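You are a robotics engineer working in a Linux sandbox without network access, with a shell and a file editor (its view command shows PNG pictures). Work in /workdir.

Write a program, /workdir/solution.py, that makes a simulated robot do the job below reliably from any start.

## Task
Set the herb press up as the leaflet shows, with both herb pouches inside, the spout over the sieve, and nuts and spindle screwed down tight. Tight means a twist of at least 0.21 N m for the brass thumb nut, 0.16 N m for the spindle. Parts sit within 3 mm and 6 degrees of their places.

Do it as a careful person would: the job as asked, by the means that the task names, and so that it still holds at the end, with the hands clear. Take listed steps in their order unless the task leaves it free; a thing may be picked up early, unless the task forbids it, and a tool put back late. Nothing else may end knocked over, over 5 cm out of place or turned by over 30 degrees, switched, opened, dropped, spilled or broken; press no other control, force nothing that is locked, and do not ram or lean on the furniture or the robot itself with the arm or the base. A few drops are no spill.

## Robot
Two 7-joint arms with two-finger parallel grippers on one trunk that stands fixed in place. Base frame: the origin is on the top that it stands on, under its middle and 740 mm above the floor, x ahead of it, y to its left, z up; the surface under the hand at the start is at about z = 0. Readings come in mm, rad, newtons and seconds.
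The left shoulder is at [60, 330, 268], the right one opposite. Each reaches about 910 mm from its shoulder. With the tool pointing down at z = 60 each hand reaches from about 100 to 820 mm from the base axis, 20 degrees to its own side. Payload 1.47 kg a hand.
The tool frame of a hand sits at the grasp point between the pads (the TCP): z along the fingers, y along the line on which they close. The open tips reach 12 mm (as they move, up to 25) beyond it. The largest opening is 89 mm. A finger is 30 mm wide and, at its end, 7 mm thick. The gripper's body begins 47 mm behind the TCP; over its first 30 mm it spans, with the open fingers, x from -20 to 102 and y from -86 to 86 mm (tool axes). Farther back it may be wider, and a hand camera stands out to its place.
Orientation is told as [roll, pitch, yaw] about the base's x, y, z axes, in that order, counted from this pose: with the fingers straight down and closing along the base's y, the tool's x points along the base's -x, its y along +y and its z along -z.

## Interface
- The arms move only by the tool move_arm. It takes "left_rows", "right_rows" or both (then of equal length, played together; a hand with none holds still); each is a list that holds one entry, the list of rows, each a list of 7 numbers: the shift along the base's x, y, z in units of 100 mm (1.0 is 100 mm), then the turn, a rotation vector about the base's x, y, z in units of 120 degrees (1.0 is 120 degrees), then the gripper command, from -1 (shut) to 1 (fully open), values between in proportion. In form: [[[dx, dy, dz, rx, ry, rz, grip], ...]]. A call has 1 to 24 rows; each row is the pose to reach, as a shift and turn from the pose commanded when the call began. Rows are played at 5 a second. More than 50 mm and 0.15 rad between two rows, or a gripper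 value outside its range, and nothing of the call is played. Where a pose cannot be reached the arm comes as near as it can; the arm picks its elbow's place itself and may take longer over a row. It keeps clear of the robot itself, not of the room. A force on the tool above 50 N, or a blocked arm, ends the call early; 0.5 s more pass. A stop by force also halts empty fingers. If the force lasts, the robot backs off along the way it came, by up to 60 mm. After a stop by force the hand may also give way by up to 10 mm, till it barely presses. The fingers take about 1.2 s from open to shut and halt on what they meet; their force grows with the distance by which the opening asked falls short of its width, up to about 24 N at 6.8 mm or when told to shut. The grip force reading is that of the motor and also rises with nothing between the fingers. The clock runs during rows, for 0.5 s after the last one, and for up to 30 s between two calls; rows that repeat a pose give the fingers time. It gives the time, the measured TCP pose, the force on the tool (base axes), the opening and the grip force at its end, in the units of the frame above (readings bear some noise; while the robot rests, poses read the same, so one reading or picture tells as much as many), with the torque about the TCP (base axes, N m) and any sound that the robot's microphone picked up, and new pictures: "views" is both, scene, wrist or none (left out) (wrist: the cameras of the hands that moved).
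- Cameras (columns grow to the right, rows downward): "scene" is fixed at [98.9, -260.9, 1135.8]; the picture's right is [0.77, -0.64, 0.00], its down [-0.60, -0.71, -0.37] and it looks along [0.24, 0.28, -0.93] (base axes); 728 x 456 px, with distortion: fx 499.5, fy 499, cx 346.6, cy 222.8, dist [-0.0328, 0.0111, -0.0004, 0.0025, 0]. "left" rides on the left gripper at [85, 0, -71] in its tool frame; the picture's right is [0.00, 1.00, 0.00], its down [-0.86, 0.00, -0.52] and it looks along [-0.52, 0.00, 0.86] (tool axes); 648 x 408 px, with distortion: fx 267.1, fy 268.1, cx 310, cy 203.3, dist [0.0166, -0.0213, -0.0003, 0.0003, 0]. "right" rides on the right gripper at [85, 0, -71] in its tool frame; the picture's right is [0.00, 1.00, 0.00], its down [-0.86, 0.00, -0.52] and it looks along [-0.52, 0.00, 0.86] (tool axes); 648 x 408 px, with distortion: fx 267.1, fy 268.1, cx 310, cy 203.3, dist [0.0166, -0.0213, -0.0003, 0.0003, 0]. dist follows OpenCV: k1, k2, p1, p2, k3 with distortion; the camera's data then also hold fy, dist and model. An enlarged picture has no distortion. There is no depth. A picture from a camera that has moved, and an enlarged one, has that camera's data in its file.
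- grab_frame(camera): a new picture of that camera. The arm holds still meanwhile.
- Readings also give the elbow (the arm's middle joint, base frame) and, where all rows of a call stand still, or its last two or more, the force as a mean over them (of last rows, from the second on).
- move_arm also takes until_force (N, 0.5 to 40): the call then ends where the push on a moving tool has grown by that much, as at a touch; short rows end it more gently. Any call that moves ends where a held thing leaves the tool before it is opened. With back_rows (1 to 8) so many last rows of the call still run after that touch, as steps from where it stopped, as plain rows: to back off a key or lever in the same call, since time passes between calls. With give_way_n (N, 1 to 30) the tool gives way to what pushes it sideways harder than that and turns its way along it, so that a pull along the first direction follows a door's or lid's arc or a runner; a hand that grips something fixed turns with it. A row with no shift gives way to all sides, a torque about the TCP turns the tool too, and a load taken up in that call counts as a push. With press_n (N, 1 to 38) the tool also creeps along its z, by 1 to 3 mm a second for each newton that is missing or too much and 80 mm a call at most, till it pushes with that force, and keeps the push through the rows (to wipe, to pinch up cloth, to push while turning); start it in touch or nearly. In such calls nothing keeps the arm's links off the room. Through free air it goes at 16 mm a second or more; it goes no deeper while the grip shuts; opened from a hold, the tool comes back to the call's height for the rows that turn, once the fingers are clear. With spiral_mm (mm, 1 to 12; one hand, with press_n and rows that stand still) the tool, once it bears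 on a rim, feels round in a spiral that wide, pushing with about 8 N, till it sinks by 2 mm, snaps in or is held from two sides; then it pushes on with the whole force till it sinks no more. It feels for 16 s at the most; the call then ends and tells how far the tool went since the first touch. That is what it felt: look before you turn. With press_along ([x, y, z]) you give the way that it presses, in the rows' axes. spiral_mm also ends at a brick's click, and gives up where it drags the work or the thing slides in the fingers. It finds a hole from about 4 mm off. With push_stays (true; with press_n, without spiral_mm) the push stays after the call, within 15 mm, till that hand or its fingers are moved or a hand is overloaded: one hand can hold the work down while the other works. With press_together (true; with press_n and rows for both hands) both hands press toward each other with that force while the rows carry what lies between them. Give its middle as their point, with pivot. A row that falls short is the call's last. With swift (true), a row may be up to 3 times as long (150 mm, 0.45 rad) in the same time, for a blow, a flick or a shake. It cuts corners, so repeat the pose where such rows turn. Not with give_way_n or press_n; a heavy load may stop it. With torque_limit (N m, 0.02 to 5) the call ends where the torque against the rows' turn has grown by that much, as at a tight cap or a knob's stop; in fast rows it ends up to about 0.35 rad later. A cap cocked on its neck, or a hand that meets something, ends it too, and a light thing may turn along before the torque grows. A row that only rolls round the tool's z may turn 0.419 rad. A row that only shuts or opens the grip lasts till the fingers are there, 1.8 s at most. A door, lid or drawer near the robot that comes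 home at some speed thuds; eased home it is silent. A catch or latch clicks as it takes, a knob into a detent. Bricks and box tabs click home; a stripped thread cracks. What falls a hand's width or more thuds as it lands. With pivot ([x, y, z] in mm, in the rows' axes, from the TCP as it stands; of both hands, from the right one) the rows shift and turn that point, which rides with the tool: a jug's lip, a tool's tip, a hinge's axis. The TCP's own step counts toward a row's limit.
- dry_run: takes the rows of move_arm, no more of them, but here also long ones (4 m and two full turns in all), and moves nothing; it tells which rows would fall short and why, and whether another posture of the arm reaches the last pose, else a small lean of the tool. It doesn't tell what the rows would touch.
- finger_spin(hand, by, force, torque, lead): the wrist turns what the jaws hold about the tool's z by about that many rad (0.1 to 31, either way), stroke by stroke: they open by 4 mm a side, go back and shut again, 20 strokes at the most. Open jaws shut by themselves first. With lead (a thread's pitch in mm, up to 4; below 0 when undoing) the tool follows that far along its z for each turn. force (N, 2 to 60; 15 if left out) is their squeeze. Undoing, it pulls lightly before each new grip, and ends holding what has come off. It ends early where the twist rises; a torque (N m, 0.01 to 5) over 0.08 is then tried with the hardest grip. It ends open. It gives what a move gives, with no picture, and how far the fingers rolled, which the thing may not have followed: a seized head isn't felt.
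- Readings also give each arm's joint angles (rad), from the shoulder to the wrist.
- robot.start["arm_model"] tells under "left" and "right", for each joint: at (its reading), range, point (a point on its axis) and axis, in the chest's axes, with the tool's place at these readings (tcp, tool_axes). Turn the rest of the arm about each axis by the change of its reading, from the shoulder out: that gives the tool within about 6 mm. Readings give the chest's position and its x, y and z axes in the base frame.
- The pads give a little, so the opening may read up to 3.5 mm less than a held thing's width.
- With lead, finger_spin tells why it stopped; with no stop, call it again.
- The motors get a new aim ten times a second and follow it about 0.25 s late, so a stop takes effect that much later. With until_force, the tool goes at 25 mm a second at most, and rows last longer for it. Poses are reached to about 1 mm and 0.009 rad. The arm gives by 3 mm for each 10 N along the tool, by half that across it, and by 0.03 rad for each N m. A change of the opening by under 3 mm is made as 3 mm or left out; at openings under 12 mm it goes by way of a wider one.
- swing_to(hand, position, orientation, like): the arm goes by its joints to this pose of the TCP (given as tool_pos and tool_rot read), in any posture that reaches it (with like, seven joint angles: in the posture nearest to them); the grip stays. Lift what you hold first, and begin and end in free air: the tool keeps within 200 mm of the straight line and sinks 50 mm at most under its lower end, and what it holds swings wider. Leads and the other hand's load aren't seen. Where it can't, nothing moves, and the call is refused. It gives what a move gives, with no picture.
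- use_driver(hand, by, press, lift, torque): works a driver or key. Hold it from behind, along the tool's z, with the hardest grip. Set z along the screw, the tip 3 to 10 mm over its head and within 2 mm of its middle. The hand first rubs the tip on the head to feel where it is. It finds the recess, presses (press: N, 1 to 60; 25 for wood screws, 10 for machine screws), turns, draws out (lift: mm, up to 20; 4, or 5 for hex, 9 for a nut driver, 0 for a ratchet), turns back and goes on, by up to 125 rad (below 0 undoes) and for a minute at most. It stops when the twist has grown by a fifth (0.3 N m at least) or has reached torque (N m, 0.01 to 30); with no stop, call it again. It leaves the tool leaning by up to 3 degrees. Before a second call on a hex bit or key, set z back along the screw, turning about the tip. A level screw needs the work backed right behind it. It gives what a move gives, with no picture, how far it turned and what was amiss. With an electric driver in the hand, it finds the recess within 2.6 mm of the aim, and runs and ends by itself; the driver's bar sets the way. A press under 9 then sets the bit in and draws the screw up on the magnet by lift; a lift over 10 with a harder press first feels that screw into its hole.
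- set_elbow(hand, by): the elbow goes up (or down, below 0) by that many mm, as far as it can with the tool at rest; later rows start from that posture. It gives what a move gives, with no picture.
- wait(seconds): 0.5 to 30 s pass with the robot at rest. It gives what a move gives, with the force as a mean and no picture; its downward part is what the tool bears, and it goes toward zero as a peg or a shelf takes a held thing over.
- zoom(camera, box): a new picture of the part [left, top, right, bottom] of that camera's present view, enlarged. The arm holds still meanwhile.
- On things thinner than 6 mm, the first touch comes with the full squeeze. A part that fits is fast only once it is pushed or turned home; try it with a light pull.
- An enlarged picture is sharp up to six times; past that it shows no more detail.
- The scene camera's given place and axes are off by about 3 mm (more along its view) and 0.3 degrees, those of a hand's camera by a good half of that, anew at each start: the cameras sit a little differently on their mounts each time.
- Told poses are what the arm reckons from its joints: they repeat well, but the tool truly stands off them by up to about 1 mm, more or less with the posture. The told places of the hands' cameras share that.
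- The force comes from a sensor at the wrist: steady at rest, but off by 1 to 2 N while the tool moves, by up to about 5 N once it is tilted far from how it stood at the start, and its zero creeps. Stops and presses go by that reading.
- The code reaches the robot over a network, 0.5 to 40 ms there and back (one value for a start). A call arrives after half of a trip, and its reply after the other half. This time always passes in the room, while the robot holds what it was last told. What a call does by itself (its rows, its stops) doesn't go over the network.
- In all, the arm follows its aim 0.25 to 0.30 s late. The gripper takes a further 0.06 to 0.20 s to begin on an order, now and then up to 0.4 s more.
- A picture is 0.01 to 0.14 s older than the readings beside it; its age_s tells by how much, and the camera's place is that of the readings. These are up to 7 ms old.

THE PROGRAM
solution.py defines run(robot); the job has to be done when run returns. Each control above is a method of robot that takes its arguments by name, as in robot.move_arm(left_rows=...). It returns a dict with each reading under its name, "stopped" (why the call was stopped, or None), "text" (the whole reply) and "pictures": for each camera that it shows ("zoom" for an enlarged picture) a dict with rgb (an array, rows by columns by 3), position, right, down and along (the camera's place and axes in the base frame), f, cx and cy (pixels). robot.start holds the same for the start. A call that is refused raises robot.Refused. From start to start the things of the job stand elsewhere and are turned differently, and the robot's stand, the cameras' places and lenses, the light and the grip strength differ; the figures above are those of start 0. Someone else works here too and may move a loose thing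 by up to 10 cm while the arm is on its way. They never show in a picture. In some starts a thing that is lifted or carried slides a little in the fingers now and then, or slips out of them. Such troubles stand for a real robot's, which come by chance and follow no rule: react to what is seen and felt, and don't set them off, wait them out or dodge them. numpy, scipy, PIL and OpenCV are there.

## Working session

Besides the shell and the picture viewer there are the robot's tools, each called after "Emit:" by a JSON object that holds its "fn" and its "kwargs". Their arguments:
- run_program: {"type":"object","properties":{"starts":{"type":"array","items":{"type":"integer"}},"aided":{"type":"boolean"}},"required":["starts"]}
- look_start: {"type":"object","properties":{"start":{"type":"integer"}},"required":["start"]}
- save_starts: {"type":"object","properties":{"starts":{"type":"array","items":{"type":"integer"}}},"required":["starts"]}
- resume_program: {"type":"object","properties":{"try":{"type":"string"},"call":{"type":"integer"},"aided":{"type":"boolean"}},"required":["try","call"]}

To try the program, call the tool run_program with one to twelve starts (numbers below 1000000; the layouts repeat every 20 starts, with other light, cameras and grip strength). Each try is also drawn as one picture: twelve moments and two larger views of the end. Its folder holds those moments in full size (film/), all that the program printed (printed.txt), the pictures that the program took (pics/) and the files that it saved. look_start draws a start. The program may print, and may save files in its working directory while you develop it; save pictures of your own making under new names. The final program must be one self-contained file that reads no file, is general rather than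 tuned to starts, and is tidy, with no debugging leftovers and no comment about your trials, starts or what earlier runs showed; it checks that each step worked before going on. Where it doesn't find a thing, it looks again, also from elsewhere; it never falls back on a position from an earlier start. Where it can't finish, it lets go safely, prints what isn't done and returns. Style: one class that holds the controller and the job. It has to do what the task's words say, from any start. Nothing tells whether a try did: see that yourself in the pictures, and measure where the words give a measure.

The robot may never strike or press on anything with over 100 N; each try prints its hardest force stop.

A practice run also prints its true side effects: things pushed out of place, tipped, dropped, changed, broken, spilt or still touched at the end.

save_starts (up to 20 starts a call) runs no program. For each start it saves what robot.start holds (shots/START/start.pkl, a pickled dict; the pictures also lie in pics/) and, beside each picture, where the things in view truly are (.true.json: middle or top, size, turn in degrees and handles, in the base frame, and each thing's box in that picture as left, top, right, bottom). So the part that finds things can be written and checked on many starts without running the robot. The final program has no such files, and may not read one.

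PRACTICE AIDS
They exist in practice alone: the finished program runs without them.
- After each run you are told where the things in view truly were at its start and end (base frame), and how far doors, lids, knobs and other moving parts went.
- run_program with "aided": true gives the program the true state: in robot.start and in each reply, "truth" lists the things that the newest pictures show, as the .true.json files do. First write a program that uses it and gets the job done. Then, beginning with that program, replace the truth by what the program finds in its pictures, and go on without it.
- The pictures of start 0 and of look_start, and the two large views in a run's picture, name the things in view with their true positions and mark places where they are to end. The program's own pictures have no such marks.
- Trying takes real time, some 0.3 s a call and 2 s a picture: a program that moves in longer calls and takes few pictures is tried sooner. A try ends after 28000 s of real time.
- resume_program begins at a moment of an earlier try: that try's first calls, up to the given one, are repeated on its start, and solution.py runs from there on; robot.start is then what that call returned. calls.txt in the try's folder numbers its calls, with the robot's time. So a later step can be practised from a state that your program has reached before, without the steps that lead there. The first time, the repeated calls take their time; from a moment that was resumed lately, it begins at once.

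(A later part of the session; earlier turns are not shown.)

```bash
cd /workdir && cat src/50_job.py
```

```text
    # ------------------------------------------------------------------ planning

    def options(self, hand, routes, points, opening, ignore):
        """The hand's options for routes at whose start its camera should see the points."""
        options = self.rate(hand, routes, opening, ignore=ignore, alone=True)
        screens = [solid for solid in self.screens(*ignore) if distance_to(solid, points[0]) < 110]
        for option in options:
            option.cost += 8 * hidden(screens, points, apply(option.route[0], self.lens[hand].seat[:3, 3]), 0).mean()
        return options

    def ways_to_take(self, hand, name, grasps, spare):
        """The hand's options for gripping a part, with the fingers opened so much wider than it."""
        place, shape = self.places[name], SHAPES[kind_of(name)]
        ways = [(grasp, twist) for grasp in grasps for twist in twists_of(kind_of(name), place)
                if from_above(place @ twist @ grasp.tool, grasp.width)]
        if not ways:
            return []
        heights = apply(place, shape.bounds)[:, 2]
        rise = max(80 - heights.min(), heights.max() + 55 - (place @ grasps[0].tool)[2, 3])
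        perched = distance_to(self.solids["block"][0], self.last_seen[name] * [1, 1, 0] + UP) < 0
        leave = [(48 - heights.min()) * UP, np.array([-45, 0, rise])] if perched else [rise * UP]     # away from the leaflet
        routes = [[shifted(place @ twist @ grasp.tool, lift) for lift in (*leave[1:], rise * UP, rise / 2 * UP, 0)]
                  for grasp, twist in ways]
        seated = np.linalg.norm((place - self.seat_of(name))[:2, 3]) < 10
        below = ["block"] if perched else self.in_press if seated else []
        options = self.options(hand, routes, apply(place, shape.patch[0, ::3]), grasps[0].width + spare,
                               (name, "bench", *below))
        for option in options:
            (option.grasp, option.twist), option.rise, option.leave, option.spare = ways[option.index], rise, leave, spare
            if any(way.hand == hand and alike(way.route[-1], option.route[-1]) for way in self.blocked):
                option.cost, option.gap = option.cost + 12, 1
        return options

    def ways_to_put(self, hand, name, grasps, step):
        """The hand's options for bringing a part that it holds by one of the grasps to one of the step's seats."""
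        base = self.places.get(step.base, np.eye(4))
        ways = [(grasp, seat) for grasp in grasps for seat in step.seats if from_above(seat @ grasp.tool, grasp.width)]
        if not ways:
            return []
        wait = (step.drop + step.depth + HOVER) * UP
        routes = [[shifted(base @ seat @ grasp.tool, lift) for lift in (wait + [step.aside, 0, 0], wait, step.drop * UP)]
                  for grasp, seat in ways]
        mouth = apply(base @ step.seat, ring(20, step.drop + step.depth + 1)[0, ::4])
        options = self.options(hand, routes, mouth, grasps[0].width + 10, (name, "bench", *self.in_press))
        for option in options:
            (option.grasp, option.seat), option.step = ways[option.index], step
            option.cost += 3 * abs(option.joints[0, 6] * self.chains[hand].sense + 2.5) if step.thread else 0     # a wrist wound back
        return options

    def plans(self, name, families, step, spare=16):
        """Pairs of a way to take the part and a way to put it down, the best first. A family's grasps share a width."""
        pairs = []
        for hand, grasps in itertools.product(HANDS, families):
            takes = self.ways_to_take(hand, name, grasps, spare)
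            puts = self.ways_to_put(hand, name, grasps, step) if takes else []
            pairs += [(take, put) for take in takes for put in puts if take.grasp is put.grasp]
        return sorted(pairs, key=lambda pair: pair[0].cost + pair[1].cost + pair[0].grasp.cost
                      + 0.1 * np.abs(pair[0].joints[0] - pair[1].joints[0]).sum())

    def plans_ahead(self, name):
        """Plans that bring a part to its seat, or the lying spindle into the block's hole."""
        place = self.places[name]
        if name == "spindle" and lean(place) > 0.3:
            return self.plans(name, [KNOB_GRASPS], INTO_HOLE, 18)
        return self.plans(name, [upright_grasps(kind_of(name))], STEPS[name])

    def free_spots(self, name):
        """Four spots on the bench, before or beside the press, that have room for a part."""
        frame = self.places["frame"][:3, 3]
        spots = grid((140, 300, 0), 20) + [370, frame[1] / 2, 0]
        room = np.min([distance_to(solid, spots + 15 * UP) for solid in self.screens(name)], axis=0)
        worth = np.minimum(room, 110) - 0.12 * np.linalg.norm(spots - frame, axis=1) + self.rng.uniform(0, 10, len(spots))
        for _ in range(4):
            spot = spots[worth.argmax()]
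            worth[np.linalg.norm(spots - spot, axis=1) < 90] = -np.inf
            yield spot

    def free_step(self, name, rest):
        """A step that lays a part in that rest on a free spot."""
        shape, screens = SHAPES[kind_of(name)], self.screens(name)
        rolls = twists_of(kind_of(name), rest) if abs(rest[2, 2]) < 0.98 else [np.eye(4)]
        seats = [at(*spot) @ twist @ rest @ roll for spot in self.free_spots(name) for twist in twists(8) for roll in rolls]
        step = make_step(seats[0], seats[0][2, 3] + 55, 6, None, base=None)
        step.seats = [seat for seat in seats
                      if min(distance_to(solid, apply(seat, shape.bounds)).min() for solid in screens) > 18]
        return step

    def leads_on(self, name, seat):
        """Whether the part could well be brought ahead from that seat, or be turned over if it is upside down there."""
        place = self.places[name]
        self.note(name, shifted(seat, -apply(seat, SHAPES[kind_of(name)].bounds)[:, 2].min() * UP))
        plans = [self.plan_relocation(name, 5, -0.25)] if lean(seat) > 3 else self.plans_ahead(name)
        self.note(name, place)
        return any(min(take.gap, 3 * put.gap) > 12 for take, put in filter(None, plans))

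    def plan_relocation(self, name, room, more_lean=0.25):
        """A plan that moves a part to a spot from where it can be brought ahead, or at least turns it that way."""
        kind, place = kind_of(name), self.places[name]
        for rest in landings(kind):
            if lean(rest) > lean(place) + more_lean:
                break
            step, steady = self.free_step(name, rest), rest is SHAPES[kind].rests[0] or lean(rest) > 3
            families = (grasps_between(kind, place, rest) if lean(place) > 0.2
                        else [upright_grasps(kind, (0, 0.15, -0.15, 0.3, -0.3, 0.5, -0.5, 0.7, -0.7))])
            for spare in (16, 8):
                plans = [plan for plan in self.plans(name, families, step, spare) if plan[0].gap > room]
                for _ in range(8):
                    if plans and (not steady or self.leads_on(name, plans[0][1].seat)):
                        return plans[0]
                    plans = [plan for plan in plans if plan[1].seat is not plans[0][1].seat]
        return None

    def next_move(self, name):
        """Which part to move, and how: this one ahead or to a better spot, else a close neighbour out of its way."""
        ahead = self.plans_ahead(name)[:1]
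        if ahead and ahead[0][0].gap > 8:
            return name, *ahead[0]
        outline = apply(self.places[name], SHAPES[kind_of(name)].bounds)
        gaps = {other: min(distance_to(solid, outline).min() for solid in self.solids[other])
                for other in STEPS if other in self.places and other not in self.in_press}
        for part in [name] + sorted((other for other in gaps if other != name and gaps[other] < 45), key=gaps.get):
            if plan := self.plan_relocation(part, 5):
                return part, *plan
        plans = [plan for plan in (*ahead, self.plan_relocation(name, 0)) if plan]
        return (name, *max(plans, key=lambda plan: plan[0].gap)) if plans else None

    # ------------------------------------------------------------------ taking and placing

    def resight(self, name, way, within=np.inf):
        """Note anew a part that is to be taken. False unless it shows within so many mm of where it was."""
        known, spot = self.places[name], (way.twist @ way.grasp.tool)[:3, 3]
        place = self.sight_part(self.look(way.hand, apply(known, SHAPES[kind_of(name)].bounds), 20), name)
        if place is None or np.linalg.norm(apply(place, spot) - apply(known, spot)) > within:
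            return False
        self.note(name, place)
        way.twist = min(twists_of(kind_of(name), place), key=lambda twist: np.linalg.norm(
            turn_between(way.route[0][:3, :3], (place @ twist @ way.grasp.tool)[:3, :3])))
        return True

    def reach_round(self, name, way):
        """Bring the open fingers down round a part. If it then seems to have moved, go up and look again."""
        hand = way.hand
        for last in (False, True):
            if not self.resight(name, way):
                self.forget(name)
                raise RuntimeError("it is no longer where it was")
            grip = self.places[name] @ way.twist @ way.grasp.tool
            self.glide(hand, shifted(grip, way.rise * UP))
            if not self.glide(hand, grip, until_force=5):
                self.blocked.append(way)
                raise RuntimeError("the fingers do not get down round it")
            if self.resight(name, way, 3.5) or last:
                break
            self.glide(hand, shifted(grip, way.rise * UP))
        closer = self.places[name] @ way.twist @ way.grasp.tool
        if np.linalg.norm((closer - grip)[:3, 3]) > 1.5:
            self.glide(hand, closer, until_force=4)

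    def take(self, name, way):
        """From over a part: look at it from close by, grip it and lift it."""
        hand, width = way.hand, way.grasp.width
        self.set_opening(hand, width + way.spare)
        self.reach_round(name, way)
        self.set_opening(hand, width - 4 if kind_of(name) == "pouch" else 0)
        self.trace("   grip", self.opening(hand), self.reading[hand + "_finger_force"], self.force(hand))
        origin = self.places[name] @ way.twist
        off = np.linalg.inv(self.tool(hand)) @ origin @ way.grasp.tool      # the pads square and centre the part
        place = pose(turn(turn_between(np.eye(3), off[:3, :3]) * [0, 1, 0]), off[:3, 3] * [1, 0, 1]) @ np.linalg.inv(way.grasp.tool)
        self.forget(name)
        self.held = Rec(name=name, hand=hand, grasp=way.grasp, origin=origin, place=place)
        self.load[hand] = placed(place, SHAPES[kind_of(name)].solids)
        require(self.holding(), "the fingers did not close on it")
        for shift in np.diff(way.leave, axis=0, prepend=0):
            require(self.nudge(hand, shift) and self.holding(), "it slipped while it was lifted")
        self.trace("   lifted", self.opening(hand), self.reading[hand + "_finger_force"], self.force(hand))

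    def holding(self):
        """Whether the fingers stand as they do on the part that they took."""
        held = self.held
        under, over = (7, 4) if held.name == "spindle" else (3.5, 3)
        return -under < self.opening(held.hand) - held.grasp.width < over

    def line_up(self, way):
        """Sight the held part and its seat together. Gives the tool's pose for where the part is let go."""
        hand, step, shape = way.hand, way.step, SHAPES[kind_of(self.held.name)]
        base = self.places.get(step.base, np.eye(4))
        shot = self.look(hand, np.vstack([apply(self.tool(hand) @ self.held.place, shape.bounds),
                                          apply(base @ way.seat, ring(45, step.drop + step.depth)[0])]), 8)
        place = self.sight_load(shot)
        screens = placed(place, shape.solids)
        if step.base:
            base = self.sight_base(shot, step.base, screens)
        target = shifted(self.places.get(step.base, base) @ way.seat, (step.drop + base[2, 3]) * UP)
        if len(step.seats) > 2:
            target[:3, :3] = turn(np.cross(place[:3, 2], target[:3, 2])) @ place[:3, :3]
        return target @ np.linalg.inv(self.held.place)

    def lower(self, way, spread):
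        """Try the held part on the middle of its support and on spots so far round it. True if it got in.

        Once it is in, it is slid to its proper place, so that small errors do not add up from part to part.
        """
        hand, step = way.hand, way.step
        goal, middle = self.line_up(way), np.zeros(3)
        if step.support in self.in_press:
            middle[:2] = (self.places[step.support] - self.places["frame"] @ step.seat)[:2, 3]
        self.glide(hand, shifted(goal, middle + (step.depth + HOVER) * UP))
        beyond = 0 if step.drop and not step.thread else 3
        for aside in middle + spread * PECKS:
            if not self.glide(hand, shifted(goal, aside + (step.depth + 4) * UP), until_force=4):
                return False
            self.glide(hand, shifted(goal, aside - beyond * UP), step=1.2, until_force=3)
            self.trace("   down", aside, self.tool(hand)[:3, 3] + self.lens[hand].offset - goal[:3, 3], self.force(hand), self.opening(hand))
            require(self.holding(), "it slipped over its seat")
            if self.tool(hand)[2, 3] < goal[2, 3] + step.slack:
                if not step.thread and np.linalg.norm(aside) > 0.6:
                    self.nudge(hand, 0.2 * UP - aside, step=0.5, until_force=3)
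                return True
            self.nudge(hand, 4 * UP)
        return False

    def start_thread(self, hand):
        """Press the held part on its thread and turn it as far as the wrist goes. True if it then withstands a pull."""
        room = WRIST_ROLL - self.wrist(hand)
        for _ in range(2):
            pivot = (self.tool(hand) @ self.held.place - self.tool(hand))[:3, 3]
            self.nudge(hand, (0, 0, 0), -room / 2 * UP, press_n=4, press_along=[0, 0, -1], pivot=pivot.tolist(),
                       torque_limit=0.15)
            self.trace("   turned", (self.tool(hand) @ self.held.place)[:3, 3], self.joints(hand)[6], self.force(hand), self.reading[hand + "_moment"])
        caught = not self.nudge(hand, 5 * UP, step=1, until_force=3)
        self.trace("   pulled", caught, (self.tool(hand) @ self.held.place)[:3, 3], self.force(hand))
        return caught

    def let_go(self, rise):
        hand, kind, opening = self.held.hand, kind_of(self.held.name), self.opening(self.held.hand)
        for extra in (1.5, HOLDS[kind].release) if kind == "pouch" else (HOLDS[kind].release,):     # it is to fall straight
            self.set_opening(hand, opening + extra)
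        self.held = self.load[hand] = None
        if kind in HANDLES and lean(self.tool(hand)) < 2.6:      # it may lean on a finger
            self.nudge(hand, -20 * self.tool(hand)[:3, 2], step=4)
        self.nudge(hand, rise * UP)
        self.trace("   let go", self.opening(hand), self.force(hand))

    def put(self, way):
        """Carry the held part to its seat, set it in and draw the hand back."""
        hand, name, step = way.hand, self.held.name, way.step
        for attempt in range(3):
            self.go(hand, way.joints)
            require(self.holding(), "it slipped on the way")
            if self.lower(way, 1 + attempt) and (not step.thread or self.start_thread(hand)):
                place = self.tool(hand) @ self.held.place
                self.let_go(min(step.depth, 15) + 45)
                return self.note(name, place if step.thread else shifted(place, -step.drop * UP))
            self.nudge(hand, (way.route[0] - self.tool(hand))[2, 3] * UP, until_force=8)
        raise RuntimeError("it does not go into its seat")

    def put_aside(self):
        """Put the held part on a free spot, or the upright spindle in the block's hole, else back where it came from."""
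        hand, name, grasp, origin = self.held.hand, self.held.name, self.held.grasp, self.held.origin
        steps = [self.free_step(name, rest) for rest in landings(kind_of(name))]
        steps = [INTO_HOLE] if name == "spindle" and abs(grasp.tool[2, 2]) > 0.9 else steps
        steps.append(make_step(origin, origin[2, 3] + 55, 6, None, ways=1, base=None))
        ways = next(filter(None, (self.ways_to_put(hand, name, [grasp], step) for step in steps)), None)
        require(ways, "there is no spot to put it down")
        self.put(min(ways, key=lambda way: way.cost))

    def shed(self):
        """Lower the held part, however it hangs, onto a free spot till it touches, and let go of it there."""
        hand, name = self.held.hand, self.held.name
        routes = [[pose(yawed(a) @ self.tool(hand)[:3, :3], spot + z * UP) for z in (135, 60)]
                  for spot in self.free_spots(name) for a in np.arange(0, 6.2, 0.8)]
        ways = self.rate(hand, routes, self.opening(hand), alone=True)
        require(ways, "there is no spot to put it down")
        self.go(hand, ways[0].joints)
        for _ in range(2):
            if not self.nudge(hand, -62 * UP, step=2.5, until_force=3):
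                break
        self.last_seen[name] = self.tool(hand)[:3, 3]
        self.let_go(70)

    def recover(self):
        """After a trouble: put down what is still held, and raise the hands."""
        for put_down in (self.put_aside, self.shed):
            if self.held:
                self.call("wait", seconds=1.0)
                self.last_seen[self.held.name] = self.tool(self.held.hand)[:3, 3]
                if self.opening(self.held.hand) < 1:    # empty fingers stay shut, for they may have got inside the part
                    self.load[self.held.hand] = self.held = None
                elif not self.holding():
                    self.let_go(0)
            for hand in HANDS:
                if self.tool(hand)[2, 3] < 110:
                    self.nudge(hand, (110 - self.tool(hand)[2, 3]) * UP, until_force=8)
            try:
                return self.held and put_down()
            except RuntimeError as trouble:
                print(f"While a part was put down: {trouble}")
                self.trace("ERROR put down", trouble)
        raise RuntimeError("a part could not be put down")

    # ------------------------------------------------------------------ the job

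    def aside(self, name):
        """How a part's middle lies from the axis of the press."""
        return (self.last_seen[name] - self.places["frame"][:3, 3]) * [1, 1, 0]

    def slide(self, name, spot, shift):
        """Touch a flat part lightly at a spot with the shut fingers and slide it. Gives the hand, or None if it is not there."""
        top = apply(self.places[name], SHAPES[kind_of(name)].bounds)[:, 2].max()
        routes = [[pose(yawed(a) @ DOWNWARD, (*spot[:2], z)) for z in (205, top + 7 + tip_reach(0))] for a in np.arange(0, 6.2, 0.4)]
        ways = [way for hand in HANDS for way in self.rate(hand, routes, 0, ignore=[name, *self.in_press], alone=True)]
        require(ways, "no arm reaches into the press")
        way = min(ways, key=lambda way: way.cost)
        hand = way.hand
        self.go(hand, way.joints)
        self.set_opening(hand, 0)
        self.glide(hand, way.route[0])
        felt = (self.glide(hand, way.route[1], until_force=3)
                and not self.nudge(hand, (self.last_seen[name][2] - top - 2) * UP, step=1, until_force=2))
        self.trace("   felt", felt, (self.tool(hand) - way.route[1])[:3, 3])
        if felt and shift.any():
            self.nudge(hand, shift, step=0.6, press_n=1.5)
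            self.trace("   slid", shift, (self.tool(hand) - way.route[1])[:3, 3], self.force(hand))
        self.nudge(hand, (way.route[0] - self.tool(hand))[2, 3] * UP)
        self.set_opening(hand, 60)
        return hand if felt else None

    def cornered(self, name):
        """Whether this is the disc, lying so near the pan's wall that no finger fits between."""
        return name == "disc" and 7 < np.linalg.norm(self.aside(name)) < 35 and self.last_seen[name][2] < 100

    def shove(self, name):
        """Slide a part that no grasp suits into the open, or the disc to the pan's middle. It then has to be found anew."""
        spot, shift = self.last_seen[name], -self.aside(name)
        try:
            if not self.cornered(name):
                require(spot[2] < 60, "no arm can take it")
                shifts = np.array([twist[0, :3] for twist in twists(16)]) * 45
                room = [np.min([distance_to(solid, spot + share * shifts) for solid in self.screens(name)], axis=0)
                        for share in (0.3, 1)]
                shift = shifts[np.sum(room, axis=0).argmax()]
            self.trace("shove", name, spot, shift)
            return self.slide(name, spot, shift)
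        finally:
            self.forget(name)

    def lies_in_sleeve(self, hand, name):
        """Whether a pouch is seen and felt in the sleeve. If it lies aside there, it is slid to the middle."""
        if not any(self.sight_seated(self.hover_seat(name) if attempt else hand, name) for attempt in range(3)):
            return False
        for _ in range(3):
            off = self.aside(name) * (np.linalg.norm(self.aside(name)) > 1.1)
            off += 0.6 * off / max(np.linalg.norm(off), 1)      # it gives a little before it follows
            hand = self.slide(name, self.last_seen[name] - off / 2, -off)
            if not hand:
                return False
            if not off.any() or not self.sight_seated(hand, name) or np.linalg.norm(self.aside(name)) < 1.1:
                break
        return True

    def sits(self, hand, name):
        """Whether a part sits in its seat; if it sits askew there, it stays noted where it is.

        A part that is a little off centre is set in once more, and then left as it is.
        """
        if kind_of(name) == "pouch":
            if self.lies_in_sleeve(hand, name):
                return True
            self.forget(name)
            return False
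        if STEPS[name].thread:
            if self.sight_screwed(hand, name) is not None:
                return True
        else:
            tolerance = 4 if name in self.off_centre else 2.5
            for attempt in range(3):
                hand = self.hover_seat(name) if attempt else hand
                if self.sight_seated(hand, name):
                    off = self.off_seat(name)
                    if np.hypot(*off[:2, 3]) < tolerance and lean(off) < 0.07 and (name != "pan" or abs(heading(off)) < 0.06):
                        return True
                    self.off_centre.add(name)
        if not self.sight_seated(hand, name, np.arange(0, 15, 1.5), 7, (3, 3, 2, 0.08, 0.08, 0.1)):
            self.forget(name)
        return False

    def install(self, name):
        """Put a part in its place, by way of the block's hole or a better spot if need be."""
        self.recover()
        hand = None
        for _ in range(7):
            spot = self.last_seen.get(name, np.zeros(3))
            if spot[2] > 25 and np.linalg.norm((spot - self.seat_of(name)[:3, 3])[:2]) < 60:
                if self.sits(hand or self.hover_seat(name), name):
                    return self.in_press.append(name)
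                print(f"{name}: it does not sit right")
            for part in STEPS:
                if part not in self.places and (part == name or part in self.last_seen):
                    self.look_for(part)
            move = None if self.cornered(name) else self.next_move(name)
            if not move:
                hand = self.shove(name)
                continue
            part, take, put = move
            hand = take.hand if part == name else None
            self.trace("take", part, take.hand, round(take.gap), round(put.gap), put.step.base, take.joints[0], put.joints[0])
            self.go(take.hand, np.vstack([take.joints, put.joints]))
            self.take(part, take)
            self.put(put)
            if lean(put.seat) > 0.2:
                self.look_for(part)     # it may have rolled or settled
        raise RuntimeError("no arm can bring it to its seat")

    def reach_thread(self, name):
        """Bring open fingers round a part on its thread. Gives the hand, and how high the part stands over its seat."""
        hold, grasp = HOLDS[kind_of(name)], upright_grasps(kind_of(name))[0].tool
        routes = [[shifted(self.places[name] @ twist @ grasp, lift * UP) for lift in (50, 0)] for twist in hold.twists]
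        ways = [way for hand in HANDS for way in self.rate(hand, routes, hold.width + 14, ignore=self.in_press, alone=True)]
        require(ways, "no arm reaches it")
        way = min(ways, key=lambda way: way.cost)
        hand, rolled = way.hand, np.tile(way.joints[0], (5, 1))
        rolled[1:, 6] = (-3, -1, 1, 3)
        self.go(hand, rolled)
        self.set_opening(hand, hold.width + hold.release)
        height = self.sight_screwed(hand, name)
        require(height is not None, "it does not show on its thread")
        self.go(hand, rolled)
        grips = [at(*self.places[name][:3, 3], heading(self.places[name])) @ twist @ grasp for twist in hold.twists]
        grip = min(grips, key=lambda grip: np.linalg.norm(turn_between(self.tool(hand)[:3, :3], grip[:3, :3])))
        self.glide(hand, shifted(grip, 25 * UP))
        require(self.glide(hand, grip, until_force=5), "the fingers met something on the way down")
        return hand, height

    def tighten(self, name):
        """Screw a part whose thread has caught down: in long strokes while it runs freely, then to its twist."""
        hold, thread = HOLDS[kind_of(name)], STEPS[name].thread
        hand, height = self.reach_thread(name)
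        free = (height - thread.bears) / thread.pitch * 2 * np.pi
        while free > 1:
            self.roll(hand, -np.floor((self.wrist(hand) + WRIST_ROLL) / (np.pi / 3)) * np.pi / 3)
            self.set_opening(hand, 0)
            stroke = min(free, WRIST_ROLL - self.wrist(hand))
            self.trace("   shut", self.opening(hand), self.force(hand), self.reading[hand + "_moment"])
            free = free - stroke if self.roll(hand, stroke, thread.pitch, torque_limit=0.15) else 0
            self.trace("   stroke", round(stroke, 2), round(free, 1), self.tool(hand)[:3, 3], self.wrist(hand), self.force(hand), self.reading[hand + "_moment"])
            self.set_opening(hand, hold.width + hold.release)
        for _ in range(3):
            stopped = self.call("finger_spin", hand=hand, by=16, force=20, torque=thread.torque, lead=thread.pitch)["stopped"]
            self.trace("   spun", self.tool(hand)[:3, 3], self.reading[hand + "_tool_rot"], self.opening(hand), self.reading["text"].split("\n")[-3:])
            if stopped:
                break
        self.aim[hand] = self.tool(hand)
        self.probe(hand, name)
        self.set_opening(hand, hold.width + hold.release)
        self.nudge(hand, 50 * UP)
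        height = self.sight_screwed(hand, name)
        require(stopped and "twist" in stopped, "it did not come tight")
        require(height is not None and height < thread.bears + 1.5, "it binds before it is down")

    def persist(self, action, subject, tries=3):
        """Do something, and do it again while it goes wrong."""
        for left in reversed(range(tries)):
            try:
                return action(subject)
            except TROUBLES as trouble:
                print(f"{subject}: {trouble}")
                self.trace("ERROR", subject, trouble)
                if not left:
                    raise

    def withdraw(self):
        """Bring both hands well clear of the press."""
        for hand in HANDS:
            if np.linalg.norm((self.tool(hand) - self.places["frame"])[:2, 3]) < 200:
                self.overview(hand, self.places["frame"][1, 3] + (300 if hand == "left" else -240), near=True)

    def run(self):
        undone = list(STEPS)
        try:
            self.survey()
            for name, step in STEPS.items():
                self.trace("STEP", name)
                self.persist(self.install, name, tries=8)
                if step.thread:
                    self.persist(self.tighten, name)
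                undone.remove(name)
        except TROUBLES as trouble:
            print(f"Not done: {', '.join(undone)} ({trouble})")
        try:
            self.recover()
        except TROUBLES as trouble:
            print(f"The hands are not free: {trouble}")
        if "frame" in self.places:
            self.withdraw()
        if not undone:
            print("The herb press is set up and screwed down tight.")


def run(robot):
    HerbPress(robot).run()
```

```bash
cd /workdir && cat src/00_head.py src/10_vision.py
```

```text
"""Sets up the herb press in the leaflet's order and screws its nuts and spindle down tight.

Things are found by fitting edge models to the hand cameras' pictures. Each part is sighted before it is gripped,
in the fingers and in its seat, and is set in by touch. Lengths are in mm, angles in rad, poses are 4 x 4 matrices.
"""
import contextlib
import functools
import itertools
from types import SimpleNamespace as Rec

import cv2
import numpy as np
from scipy import ndimage
from scipy.spatial.transform import Rotation

HANDS = ("left", "right")
OTHER = {"left": "right", "right": "left"}
UP = np.array([0.0, 0.0, 1.0])
DOWNWARD = np.diag([-1.0, 1.0, -1.0])       # tool axes at roll = pitch = yaw = 0
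FULL_OPENING = 89.0
TROUBLES = (RuntimeError, ValueError, LookupError, cv2.error)

# Balls that cover the right arm with all joints at zero: link, x, y, z from the shoulder, radius.
# The left arm is its mirror image.
ARM_BALLS = np.array([
    (0, 0, 0, -230, 62), (0, 0, 0, -160, 52), (1, 0, 0, -80, 52), (1, 0, 15, 0, 60),
    (2, 0, 85, 0, 60), (2, 0, 85, 60, 54), (2, 0, 55, 125, 58), (2, 0, 0, 150, 54), (2, 0, 0, 195, 50),
    (3, 25, 0, 245, 52), (3, 52, 5, 293, 60), (4, 52, -85, 293, 56), (4, 25, -85, 345, 50),
    (4, -10, -50, 400, 56), (4, -25, 0, 420, 52), (4, -25, 0, 470, 47), (5, -25, -15, 520, 48),
    (5, -25, -55, 575, 44), (5, -25, -60, 635, 46), (6, -25, 0, 635, 50), (6, -101, 0, 625, 50),
    (6, -101, 0, 690, 42)], float)
HAND_BALLS = np.array([(0, 0, -90, 90), (0, 0, -20, 70), (85, 0, -85, 40)], float)
PARKED_BALLS = np.array([(0, 0, -230, 62), (0, 0, -160, 52), (0, 0, -80, 52), (0, 0, 0, 135), (0, 0, 110, 125)], float)
ARM_MARGIN = 14.0
WRIST_ROLL = 2.8
SWIVELS = (0.0, 0.45, -0.45, 0.9, -0.9)
TRAVEL_FLOOR = 50.0                         # swings pass over loose parts, wherever these may have been put


def require(condition, complaint):
    if not condition:
        raise RuntimeError(complaint)


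def turn(vector):
    """Rotation matrix of a rotation vector."""
    return Rotation.from_rotvec(vector).as_matrix()


def yawed(angle):
    return turn(UP * angle)


def turn_between(first, second):
    """Rotation vector that takes the first axes to the second."""
    return Rotation.from_matrix(second @ np.swapaxes(first, -1, -2)).as_rotvec()


def pose(axes, origin):
    matrix = np.eye(4)
    matrix[:3, :3], matrix[:3, 3] = axes, origin
    return matrix


def heading(matrix):
    return np.arctan2(matrix[1, 0], matrix[0, 0])


def lean(matrix):
    """Angle between the z axis and the vertical."""
    return np.arccos(np.clip(matrix[2, 2], -1, 1))


def shifted(matrix, shift):
    return pose(matrix[:3, :3], matrix[:3, 3] + shift)


def alike(first, second):
    """Whether two poses are nearly the same."""
    return np.linalg.norm((first - second)[:3, 3]) < 15 and np.linalg.norm(turn_between(first[:3, :3], second[:3, :3])) < 0.45


def apply(matrix, points):
    return np.asarray(points, float) @ matrix[:3, :3].T + matrix[:3, 3]


def box(xs, ys, zs, frame=np.eye(4)):
    spans = np.array([xs, ys, zs], float)
    return Rec(round=False, bore=0, frame=frame @ pose(np.eye(3), spans.mean(1)), half=np.ptp(spans, axis=1) / 2)


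def cylinder(radius, zs, x=0, y=0, bore=0, frame=np.eye(4)):
    solid = box((x - radius, x + radius), (y - radius, y + radius), zs, frame)
    solid.round, solid.bore = True, bore
    return solid


def placed(matrix, solids):
    return [Rec(**{**vars(solid), "frame": matrix @ solid.frame}) for solid in solids]


def distance_to(solid, points):
    """Signed distance of points from a box or cylinder."""
    local = np.abs((points - solid.frame[:3, 3]) @ solid.frame[:3, :3])
    x, y, z = local[..., 0], local[..., 1], local[..., 2] - solid.half[2]
    if solid.round:
        radius = np.hypot(x, y)
        x = np.maximum(radius - solid.half[0], solid.bore - radius if solid.bore else -np.inf)
        return np.hypot(np.maximum(x, 0), np.maximum(z, 0)) + np.minimum(np.maximum(x, z), 0)
    x, y = x - solid.half[0], y - solid.half[1]
    outside = np.sqrt(np.maximum(x, 0) ** 2 + np.maximum(y, 0) ** 2 + np.maximum(z, 0) ** 2)
    return outside + np.minimum(np.maximum(np.maximum(x, y), z), 0)


def ball_gap(first, first_radii, second, second_radii):
    """The least gap between two sets of balls, for each row of such sets."""
    squares = (first ** 2).sum(-1)[..., None] + (second ** 2).sum(-1)[..., None, :] - 2 * first @ np.swapaxes(second, -1, -2)
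    return (np.sqrt(np.abs(squares)) - np.reshape(first_radii, (-1, 1)) - second_radii).min((-1, -2))


def surface_points(solid, step):
    """Points on the edges and faces of a solid, about step apart."""
    ticks = [np.linspace(-h, h, int(np.ceil(2 * h / step)) + 1) for h in solid.half]
    if solid.round:
        angles = np.linspace(0, 2 * np.pi, max(8, 3 * len(ticks[0])), endpoint=False)
        points = np.array([(solid.half[0] * np.cos(a), solid.half[0] * np.sin(a), z)
                           for a in angles for z in ticks[2]])
    else:
        points = np.array(list(itertools.product(*ticks)))
        points = points[np.isclose(np.abs(points), solid.half).any(1)]
    return apply(solid.frame, points)


def tip_reach(opening):
    """How far the finger tips stand beyond the TCP: they swing on 55 mm links."""
    return np.sqrt(55.0 ** 2 - (opening / 2 - 9) ** 2) - 30.0


def hand_solids(opening):
    """The hand in tool axes; the two finger ends come first."""
    inner, tip = opening / 2, tip_reach(opening)
    layers = [(15, inner, inner + 7, tip - 12, tip), (15, inner, inner + 14, tip - 45, tip - 12),
              (19, inner / 2, inner + 26, -60, tip - 45), (10, 40, inner / 2 + 64, -88, -42)]
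    fingers = [box((-x, x), (side * y0, side * y1), (z0, z1)) for x, y0, y1, z0, z1 in layers for side in (1, -1)]
    return fingers + [box((-21, 21), (-54, 54), (-78, -47)), box((-32, 32), (-52, 52), (-150, -78)),
                      cylinder(42, (-180, -120)), box((-62, -30), (-19, 19), (-126, -90)),
                      box((74, 114), (-17, 17), (-104, -62)), box((30, 80), (-8, 8), (-140, -90))]


@functools.cache
def hand_points(opening):
    return [surface_points(solid, 11 if i < 4 else 24) for i, solid in enumerate(hand_solids(opening))]


# ---------------------------------------------------------------------- models and pictures

def strokes(points, directions):
    """Edge points, each with a second point a little farther along the edge."""
    return np.stack([points, points + 0.1 * directions / np.linalg.norm(directions, axis=-1, keepdims=True)])


def ring(radius, z, x=0, y=0, lobes=0.0):
    angles = np.linspace(0, 2 * np.pi, int(np.clip(2.6 * radius, 14, 90)), endpoint=False) + [[0], [1e-3]]
    radii = radius + lobes * np.cos(6 * angles)
    points = np.stack([x + radii * np.cos(angles), y + radii * np.sin(angles), np.full_like(angles, z)], -1)
    return strokes(points[0], points[1] - points[0])


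def line(start, end):
    span = np.subtract(end, start)
    count = int(np.clip(np.linalg.norm(span) / 3, 2, 30))
    return strokes(start + span * ((np.arange(count) + 0.5) / count)[:, None], span)


def rectangle(xs, ys, z):
    corners = [(xs[0], ys[0], z), (xs[1], ys[0], z), (xs[1], ys[1], z), (xs[0], ys[1], z)]
    return np.hstack([line(corners[i - 1], corners[i]) for i in range(4)])


def chord(start, ray, radius):
    """Where rays enter and leave an endless cylinder about the z axis."""
    a, b = (ray[:, :2] ** 2).sum(1) + 1e-12, (start[:, :2] * ray[:, :2]).sum(1)
    square = b * b - a * ((start[:, :2] ** 2).sum(1) - radius ** 2)
    half = np.where(square > 0, np.sqrt(np.abs(square)) / a, -np.inf)
    return -b / a - half, -b / a + half


def hidden(solids, points, eye, grow):
    """Which points the solids, grown by so much, hide from the eye."""
    result = np.zeros(len(points), bool)
    for solid in solids:
        start, ray = (points - solid.frame[:3, 3]) @ solid.frame[:3, :3], (eye - points) @ solid.frame[:3, :3]
        half = solid.half + grow
        cuts = (np.array([-half, half])[:, None] - start) / (ray + 1e-12)
        near, far = np.maximum(cuts.min(0).max(1), 0), np.minimum(cuts.max(0).min(1), 1)
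        if solid.round:
            first, last = chord(start, ray, half[0])
            near, far = np.maximum(near, first), np.minimum(far, last)
        if solid.bore:
            first, last = chord(start, ray, solid.bore - grow)
            far[(first <= near) & (last >= far)] = -1
        result |= near < far
    return result


def camera_pose(picture):
    axes = np.array([picture[key] for key in ("right", "down", "along")]).T
    return pose(Rotation.from_matrix(axes).as_matrix(), picture["position"])


def make_shot(picture, mount):
    """A picture with its camera, its colours (brightness, red, yellow) and the directions of its edges."""
    rgb = picture["rgb"].astype(np.float32)
    image = cv2.GaussianBlur(np.log(rgb + 25), (0, 0), 0.9)
    colour = np.log(cv2.GaussianBlur(rgb, (0, 0), 0.8) + 10) @ np.float32([[1 / 3, 1, 0], [1 / 3, -1, 1], [1 / 3, 0, -1]])
    grey = (np.abs(colour[..., 1]) < 0.17) & (np.abs(colour[..., 2] - 0.05) < 0.22) & (colour[..., 0] > 4.2)
    colour -= np.median(colour[grey][::7], axis=0) if grey.sum() > 1000 else np.float32([5, 0, 0.05])
    gx, gy = (cv2.Sobel(image, cv2.CV_32F, *order, scale=1 / 8) for order in ((1, 0), (0, 1)))
    power = (gx * gx + gy * gy).sum(2)
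    field = np.dstack([(gx * gx - gy * gy).sum(2), 2 * (gx * gy).sum(2)])
    soft = sum((cv2.GaussianBlur(slope, (0, 0), 3) ** 2).sum(2) for slope in (gx, gy))
    sharp = (power - soft).clip(0) / (power + 5 * np.median(power) + 6e-5)
    field *= (sharp / (power + 1e-9))[..., None]
    areas = [(-2 * colour[..., 0] - 0.9).clip(0, 1), cv2.GaussianBlur((np.sqrt(power) / 0.12).clip(0, 1) * sharp, (0, 0), 1.2)]
    told = camera_pose(picture)
    return Rec(told=told, camera=told @ mount, focal=picture["f"], centre=np.array([picture["cx"], picture["cy"]]),
               size=np.array(image.shape[1::-1]), image=image, colour=colour, areas=areas,
               field=functools.cache(lambda spread: cv2.GaussianBlur(field, (0, 0), spread) if spread > 1 else field))


def project(shot, points):
    local = (points - shot.camera[:3, 3]) @ shot.camera[:3, :3]
    return local[..., :2] / np.maximum(local[..., 2:], 1e-3) * shot.focal + shot.centre


def in_view(shot, points, screens=()):
    pixels = project(shot, points)
    seen = ((pixels > 2) & (pixels < shot.size - 3)).all(1)
    seen[seen] = ~hidden([*shot.screens, *screens], points[seen], shot.camera[:3, 3], 0.8)
    return seen


def sample(image, pixels):
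    """Values of the image at a table of pixels."""
    if not pixels.size:
        return np.zeros(pixels.shape[:2] + image.shape[2:])
    return np.concatenate([cv2.remap(image, part, None, cv2.INTER_LINEAR)
                           for part in np.array_split(pixels.astype(np.float32), len(pixels) // 30000 + 1)])


def visible_edges(shot, shape, place, screens=(), whole=False):
    """The shape's edges that show in the picture, and what share they are of those that face the camera."""
    eye = apply(np.linalg.inv(place), shot.camera[:3, 3])
    edges = list(shape.edges)
    for solid in shape.sides:
        x, y, _ = apply(np.linalg.inv(solid.frame), eye)
        radius, _, half = solid.half
        for sign in (1, -1) if np.hypot(x, y) > radius else ():
            angle = np.arctan2(y, x) + sign * np.arccos(radius / np.hypot(x, y))
            x0, y0 = radius * np.cos(angle), radius * np.sin(angle)
            edges.append(apply(solid.frame, line((x0, y0, -half), (x0, y0, half))))
    edges = np.hstack(edges)
    edges = edges[:, ~hidden(shape.solids, edges[0], eye, -0.35)]
    if abs(place[2, 2]) < 0.9 and not shape.areas:      # rims that are seen edge on count only once
        cells = project(shot, apply(place, edges[0])) / shot.focal * np.linalg.norm(eye) // 2
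        edges = edges[:, np.unique(cells @ [1, 1e4], return_index=True)[1]]
    seen = in_view(shot, apply(place, edges[0]), screens) | whole
    return edges[:, seen], seen.mean()


def edge_score(shot, edges, shifts, blur=0.0):
    """How well the picture's edges follow these (-1 to 1), for each shift of them; blur is in mm."""
    first, second = project(shot, edges)
    angle = 2 * np.arctan2(*(second - first).T[::-1])
    spread = blur * shot.focal / np.linalg.norm(edges[0].mean(0) - shot.camera[:3, 3])
    values = sample(shot.field(round(2 * spread) / 2), project(shot, edges[0] + shifts[:, None]))
    return -(values[..., 0] * np.cos(angle) + values[..., 1] * np.sin(angle)).mean(1)


def colour_score(shot, shape, points):
    """How well the picture has the shape's colour (0 to 1) at each row of points."""
    values = sample(shot.colour, project(shot, points))
    outside = np.maximum(shape.colour[0] - values, values - shape.colour[1]).clip(0) / [0.2, 0.05, 0.08]
    return np.exp(-(outside ** 2).sum(2)).mean(1)


def area_score(shot, shape, place, shifts, screens):
    """How dark and how ribbed the picture is where the shape is so (0 to 1), for each shift."""
    total = np.zeros(len(shifts))
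    for image, (points, covers) in zip(shot.areas, shape.areas):
        points = apply(place, points)
        seen = in_view(shot, points, [*screens, *placed(place, covers)])
        values = sample(image, project(shot, points + shifts[:, None]))
        total += np.where(seen, values, 0.5).mean(1) / 2
    return total


def grid(reach, step):
    """Shifts along x, y and z within the given reach for each."""
    ticks = [np.arange(-(r // step), r // step + 1) * step for r in reach]
    return np.stack(np.meshgrid(*ticks, indexing="ij"), -1).reshape(-1, 3)


def search(shot, shape, places, reach, step, screens=(), axes=np.eye(3)):
    """The best of the places, each tried all over a grid along the axes."""
    shifts, best, best_score = grid(reach, step) @ axes.T, places[0], -np.inf
    for place in places:
        edges, _ = visible_edges(shot, shape, place, screens)
        if edges.shape[1] > 10:
            scores = edge_score(shot, apply(place, edges), shifts, step / 3)
            scores += area_score(shot, shape, place, shifts, screens)
            if scores.max() > best_score:
                best, best_score = shifted(place, shifts[scores.argmax()]), scores.max()
    return best


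def nearest_edges(shot, edges, reach):
    """For each edge point: its normal in the picture, how far off the picture's edge lies and if there is one."""
    first, second = project(shot, edges)
    along = (second - first) / np.linalg.norm(second - first, axis=1, keepdims=True).clip(1e-9)
    normal = along[:, ::-1] * [1, -1]
    ticks = np.arange(-reach - 1, reach + 1.1, 0.5)
    across = first[:, None] + ticks[:, None] * normal[:, None]
    profile = sum(sample(shot.image, across + side * along[:, None]) for side in (-1.5, 0, 1.5)) / 3
    slope = np.linalg.norm(profile[:, 2:] - profile[:, :-2], axis=2)
    before, middle, after, ticks = slope[:, :-2], slope[:, 1:-1], slope[:, 2:], ticks[2:-2]
    worth = ((middle >= before) & (middle > after)) * np.minimum(middle, 0.08) * np.exp(-1.4 * (ticks / reach) ** 2)
    pick = np.arange(len(first)), worth.argmax(1)
    bend = np.minimum(before[pick] - 2 * middle[pick] + after[pick], -1e-9)
    found = (worth[pick] > 0) & (middle[pick] > 0.016)
    return normal, np.where(found, ticks[pick[1]] + 0.25 * (before[pick] - after[pick]) / bend, 0), found


def fit(shots, shape, place, spread, screens=(), mount_spread=(1e-4,) * 6, pivot=None):
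    """Fit the shape's place to the pictures' edges; spread is how far it may be off: x, y, z, turns about the pivot.

    With mount_spread the camera's seat on the hand is fitted as well, and the shots' cameras follow it.
    """
    middle = apply(place, shape.middle) if pivot is None else pivot
    prior = 1 / np.array([*spread, *mount_spread]) ** 2
    start, cameras, change = place, [shot.camera for shot in shots], np.zeros(12)
    for reach in (5, 3.5, 2.5, 2, 1.5):
        rates, misses = [np.zeros((0, 12))], [np.zeros(0)]
        for shot in shots:
            edges = apply(place, visible_edges(shot, shape, place, screens)[0])
            if edges.shape[1]:
                normal, offset, found = nearest_edges(shot, edges, reach)
                local = apply(np.linalg.inv(shot.camera), edges[0])
                push = np.column_stack([normal, -(normal * local[:, :2]).sum(1) / local[:, 2]])
                push *= shot.focal / local[:, 2:]
                world = push @ shot.camera[:3, :3].T
                rates.append(np.hstack([world, np.cross(edges[0] - middle, world), -push, -np.cross(local, push)])[found])
                misses.append(offset[found])
        rates, misses, step = np.vstack(rates), np.concatenate(misses), np.zeros(12)
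        for _ in range(6):
            weights = 0.3 / (1 + ((misses - rates @ step) / (reach / 2.5)) ** 2) ** 2
            step = np.linalg.solve(rates.T @ (rates * weights[:, None]) + np.diag(prior),
                                   rates.T @ (weights * misses) - prior * change)
        change += step
        axes = turn(change[3:6])
        place = pose(axes, middle + change[:3] - axes @ middle) @ start
        for shot, camera in zip(shots, cameras):
            shot.camera = camera @ pose(turn(change[9:]), change[6:9])
    return place


def judge(shot, shape, place, screens=()):
    """How well the picture bears out the shape at that place (0 to 1), and how much of it is in view."""
    edges, share = visible_edges(shot, shape, place, screens)
    if edges.shape[1] < 12:
        return 0.0, 0.0
    edges = apply(place, edges)
    still = np.zeros((1, 3))
    score = np.sqrt(nearest_edges(shot, edges, 1.5)[2].mean() * edge_score(shot, edges, still)[0].clip(0))
    if shape.areas:
        score = (score + area_score(shot, shape, place, still, screens)[0]) / 1.8
    return float(score), share
```

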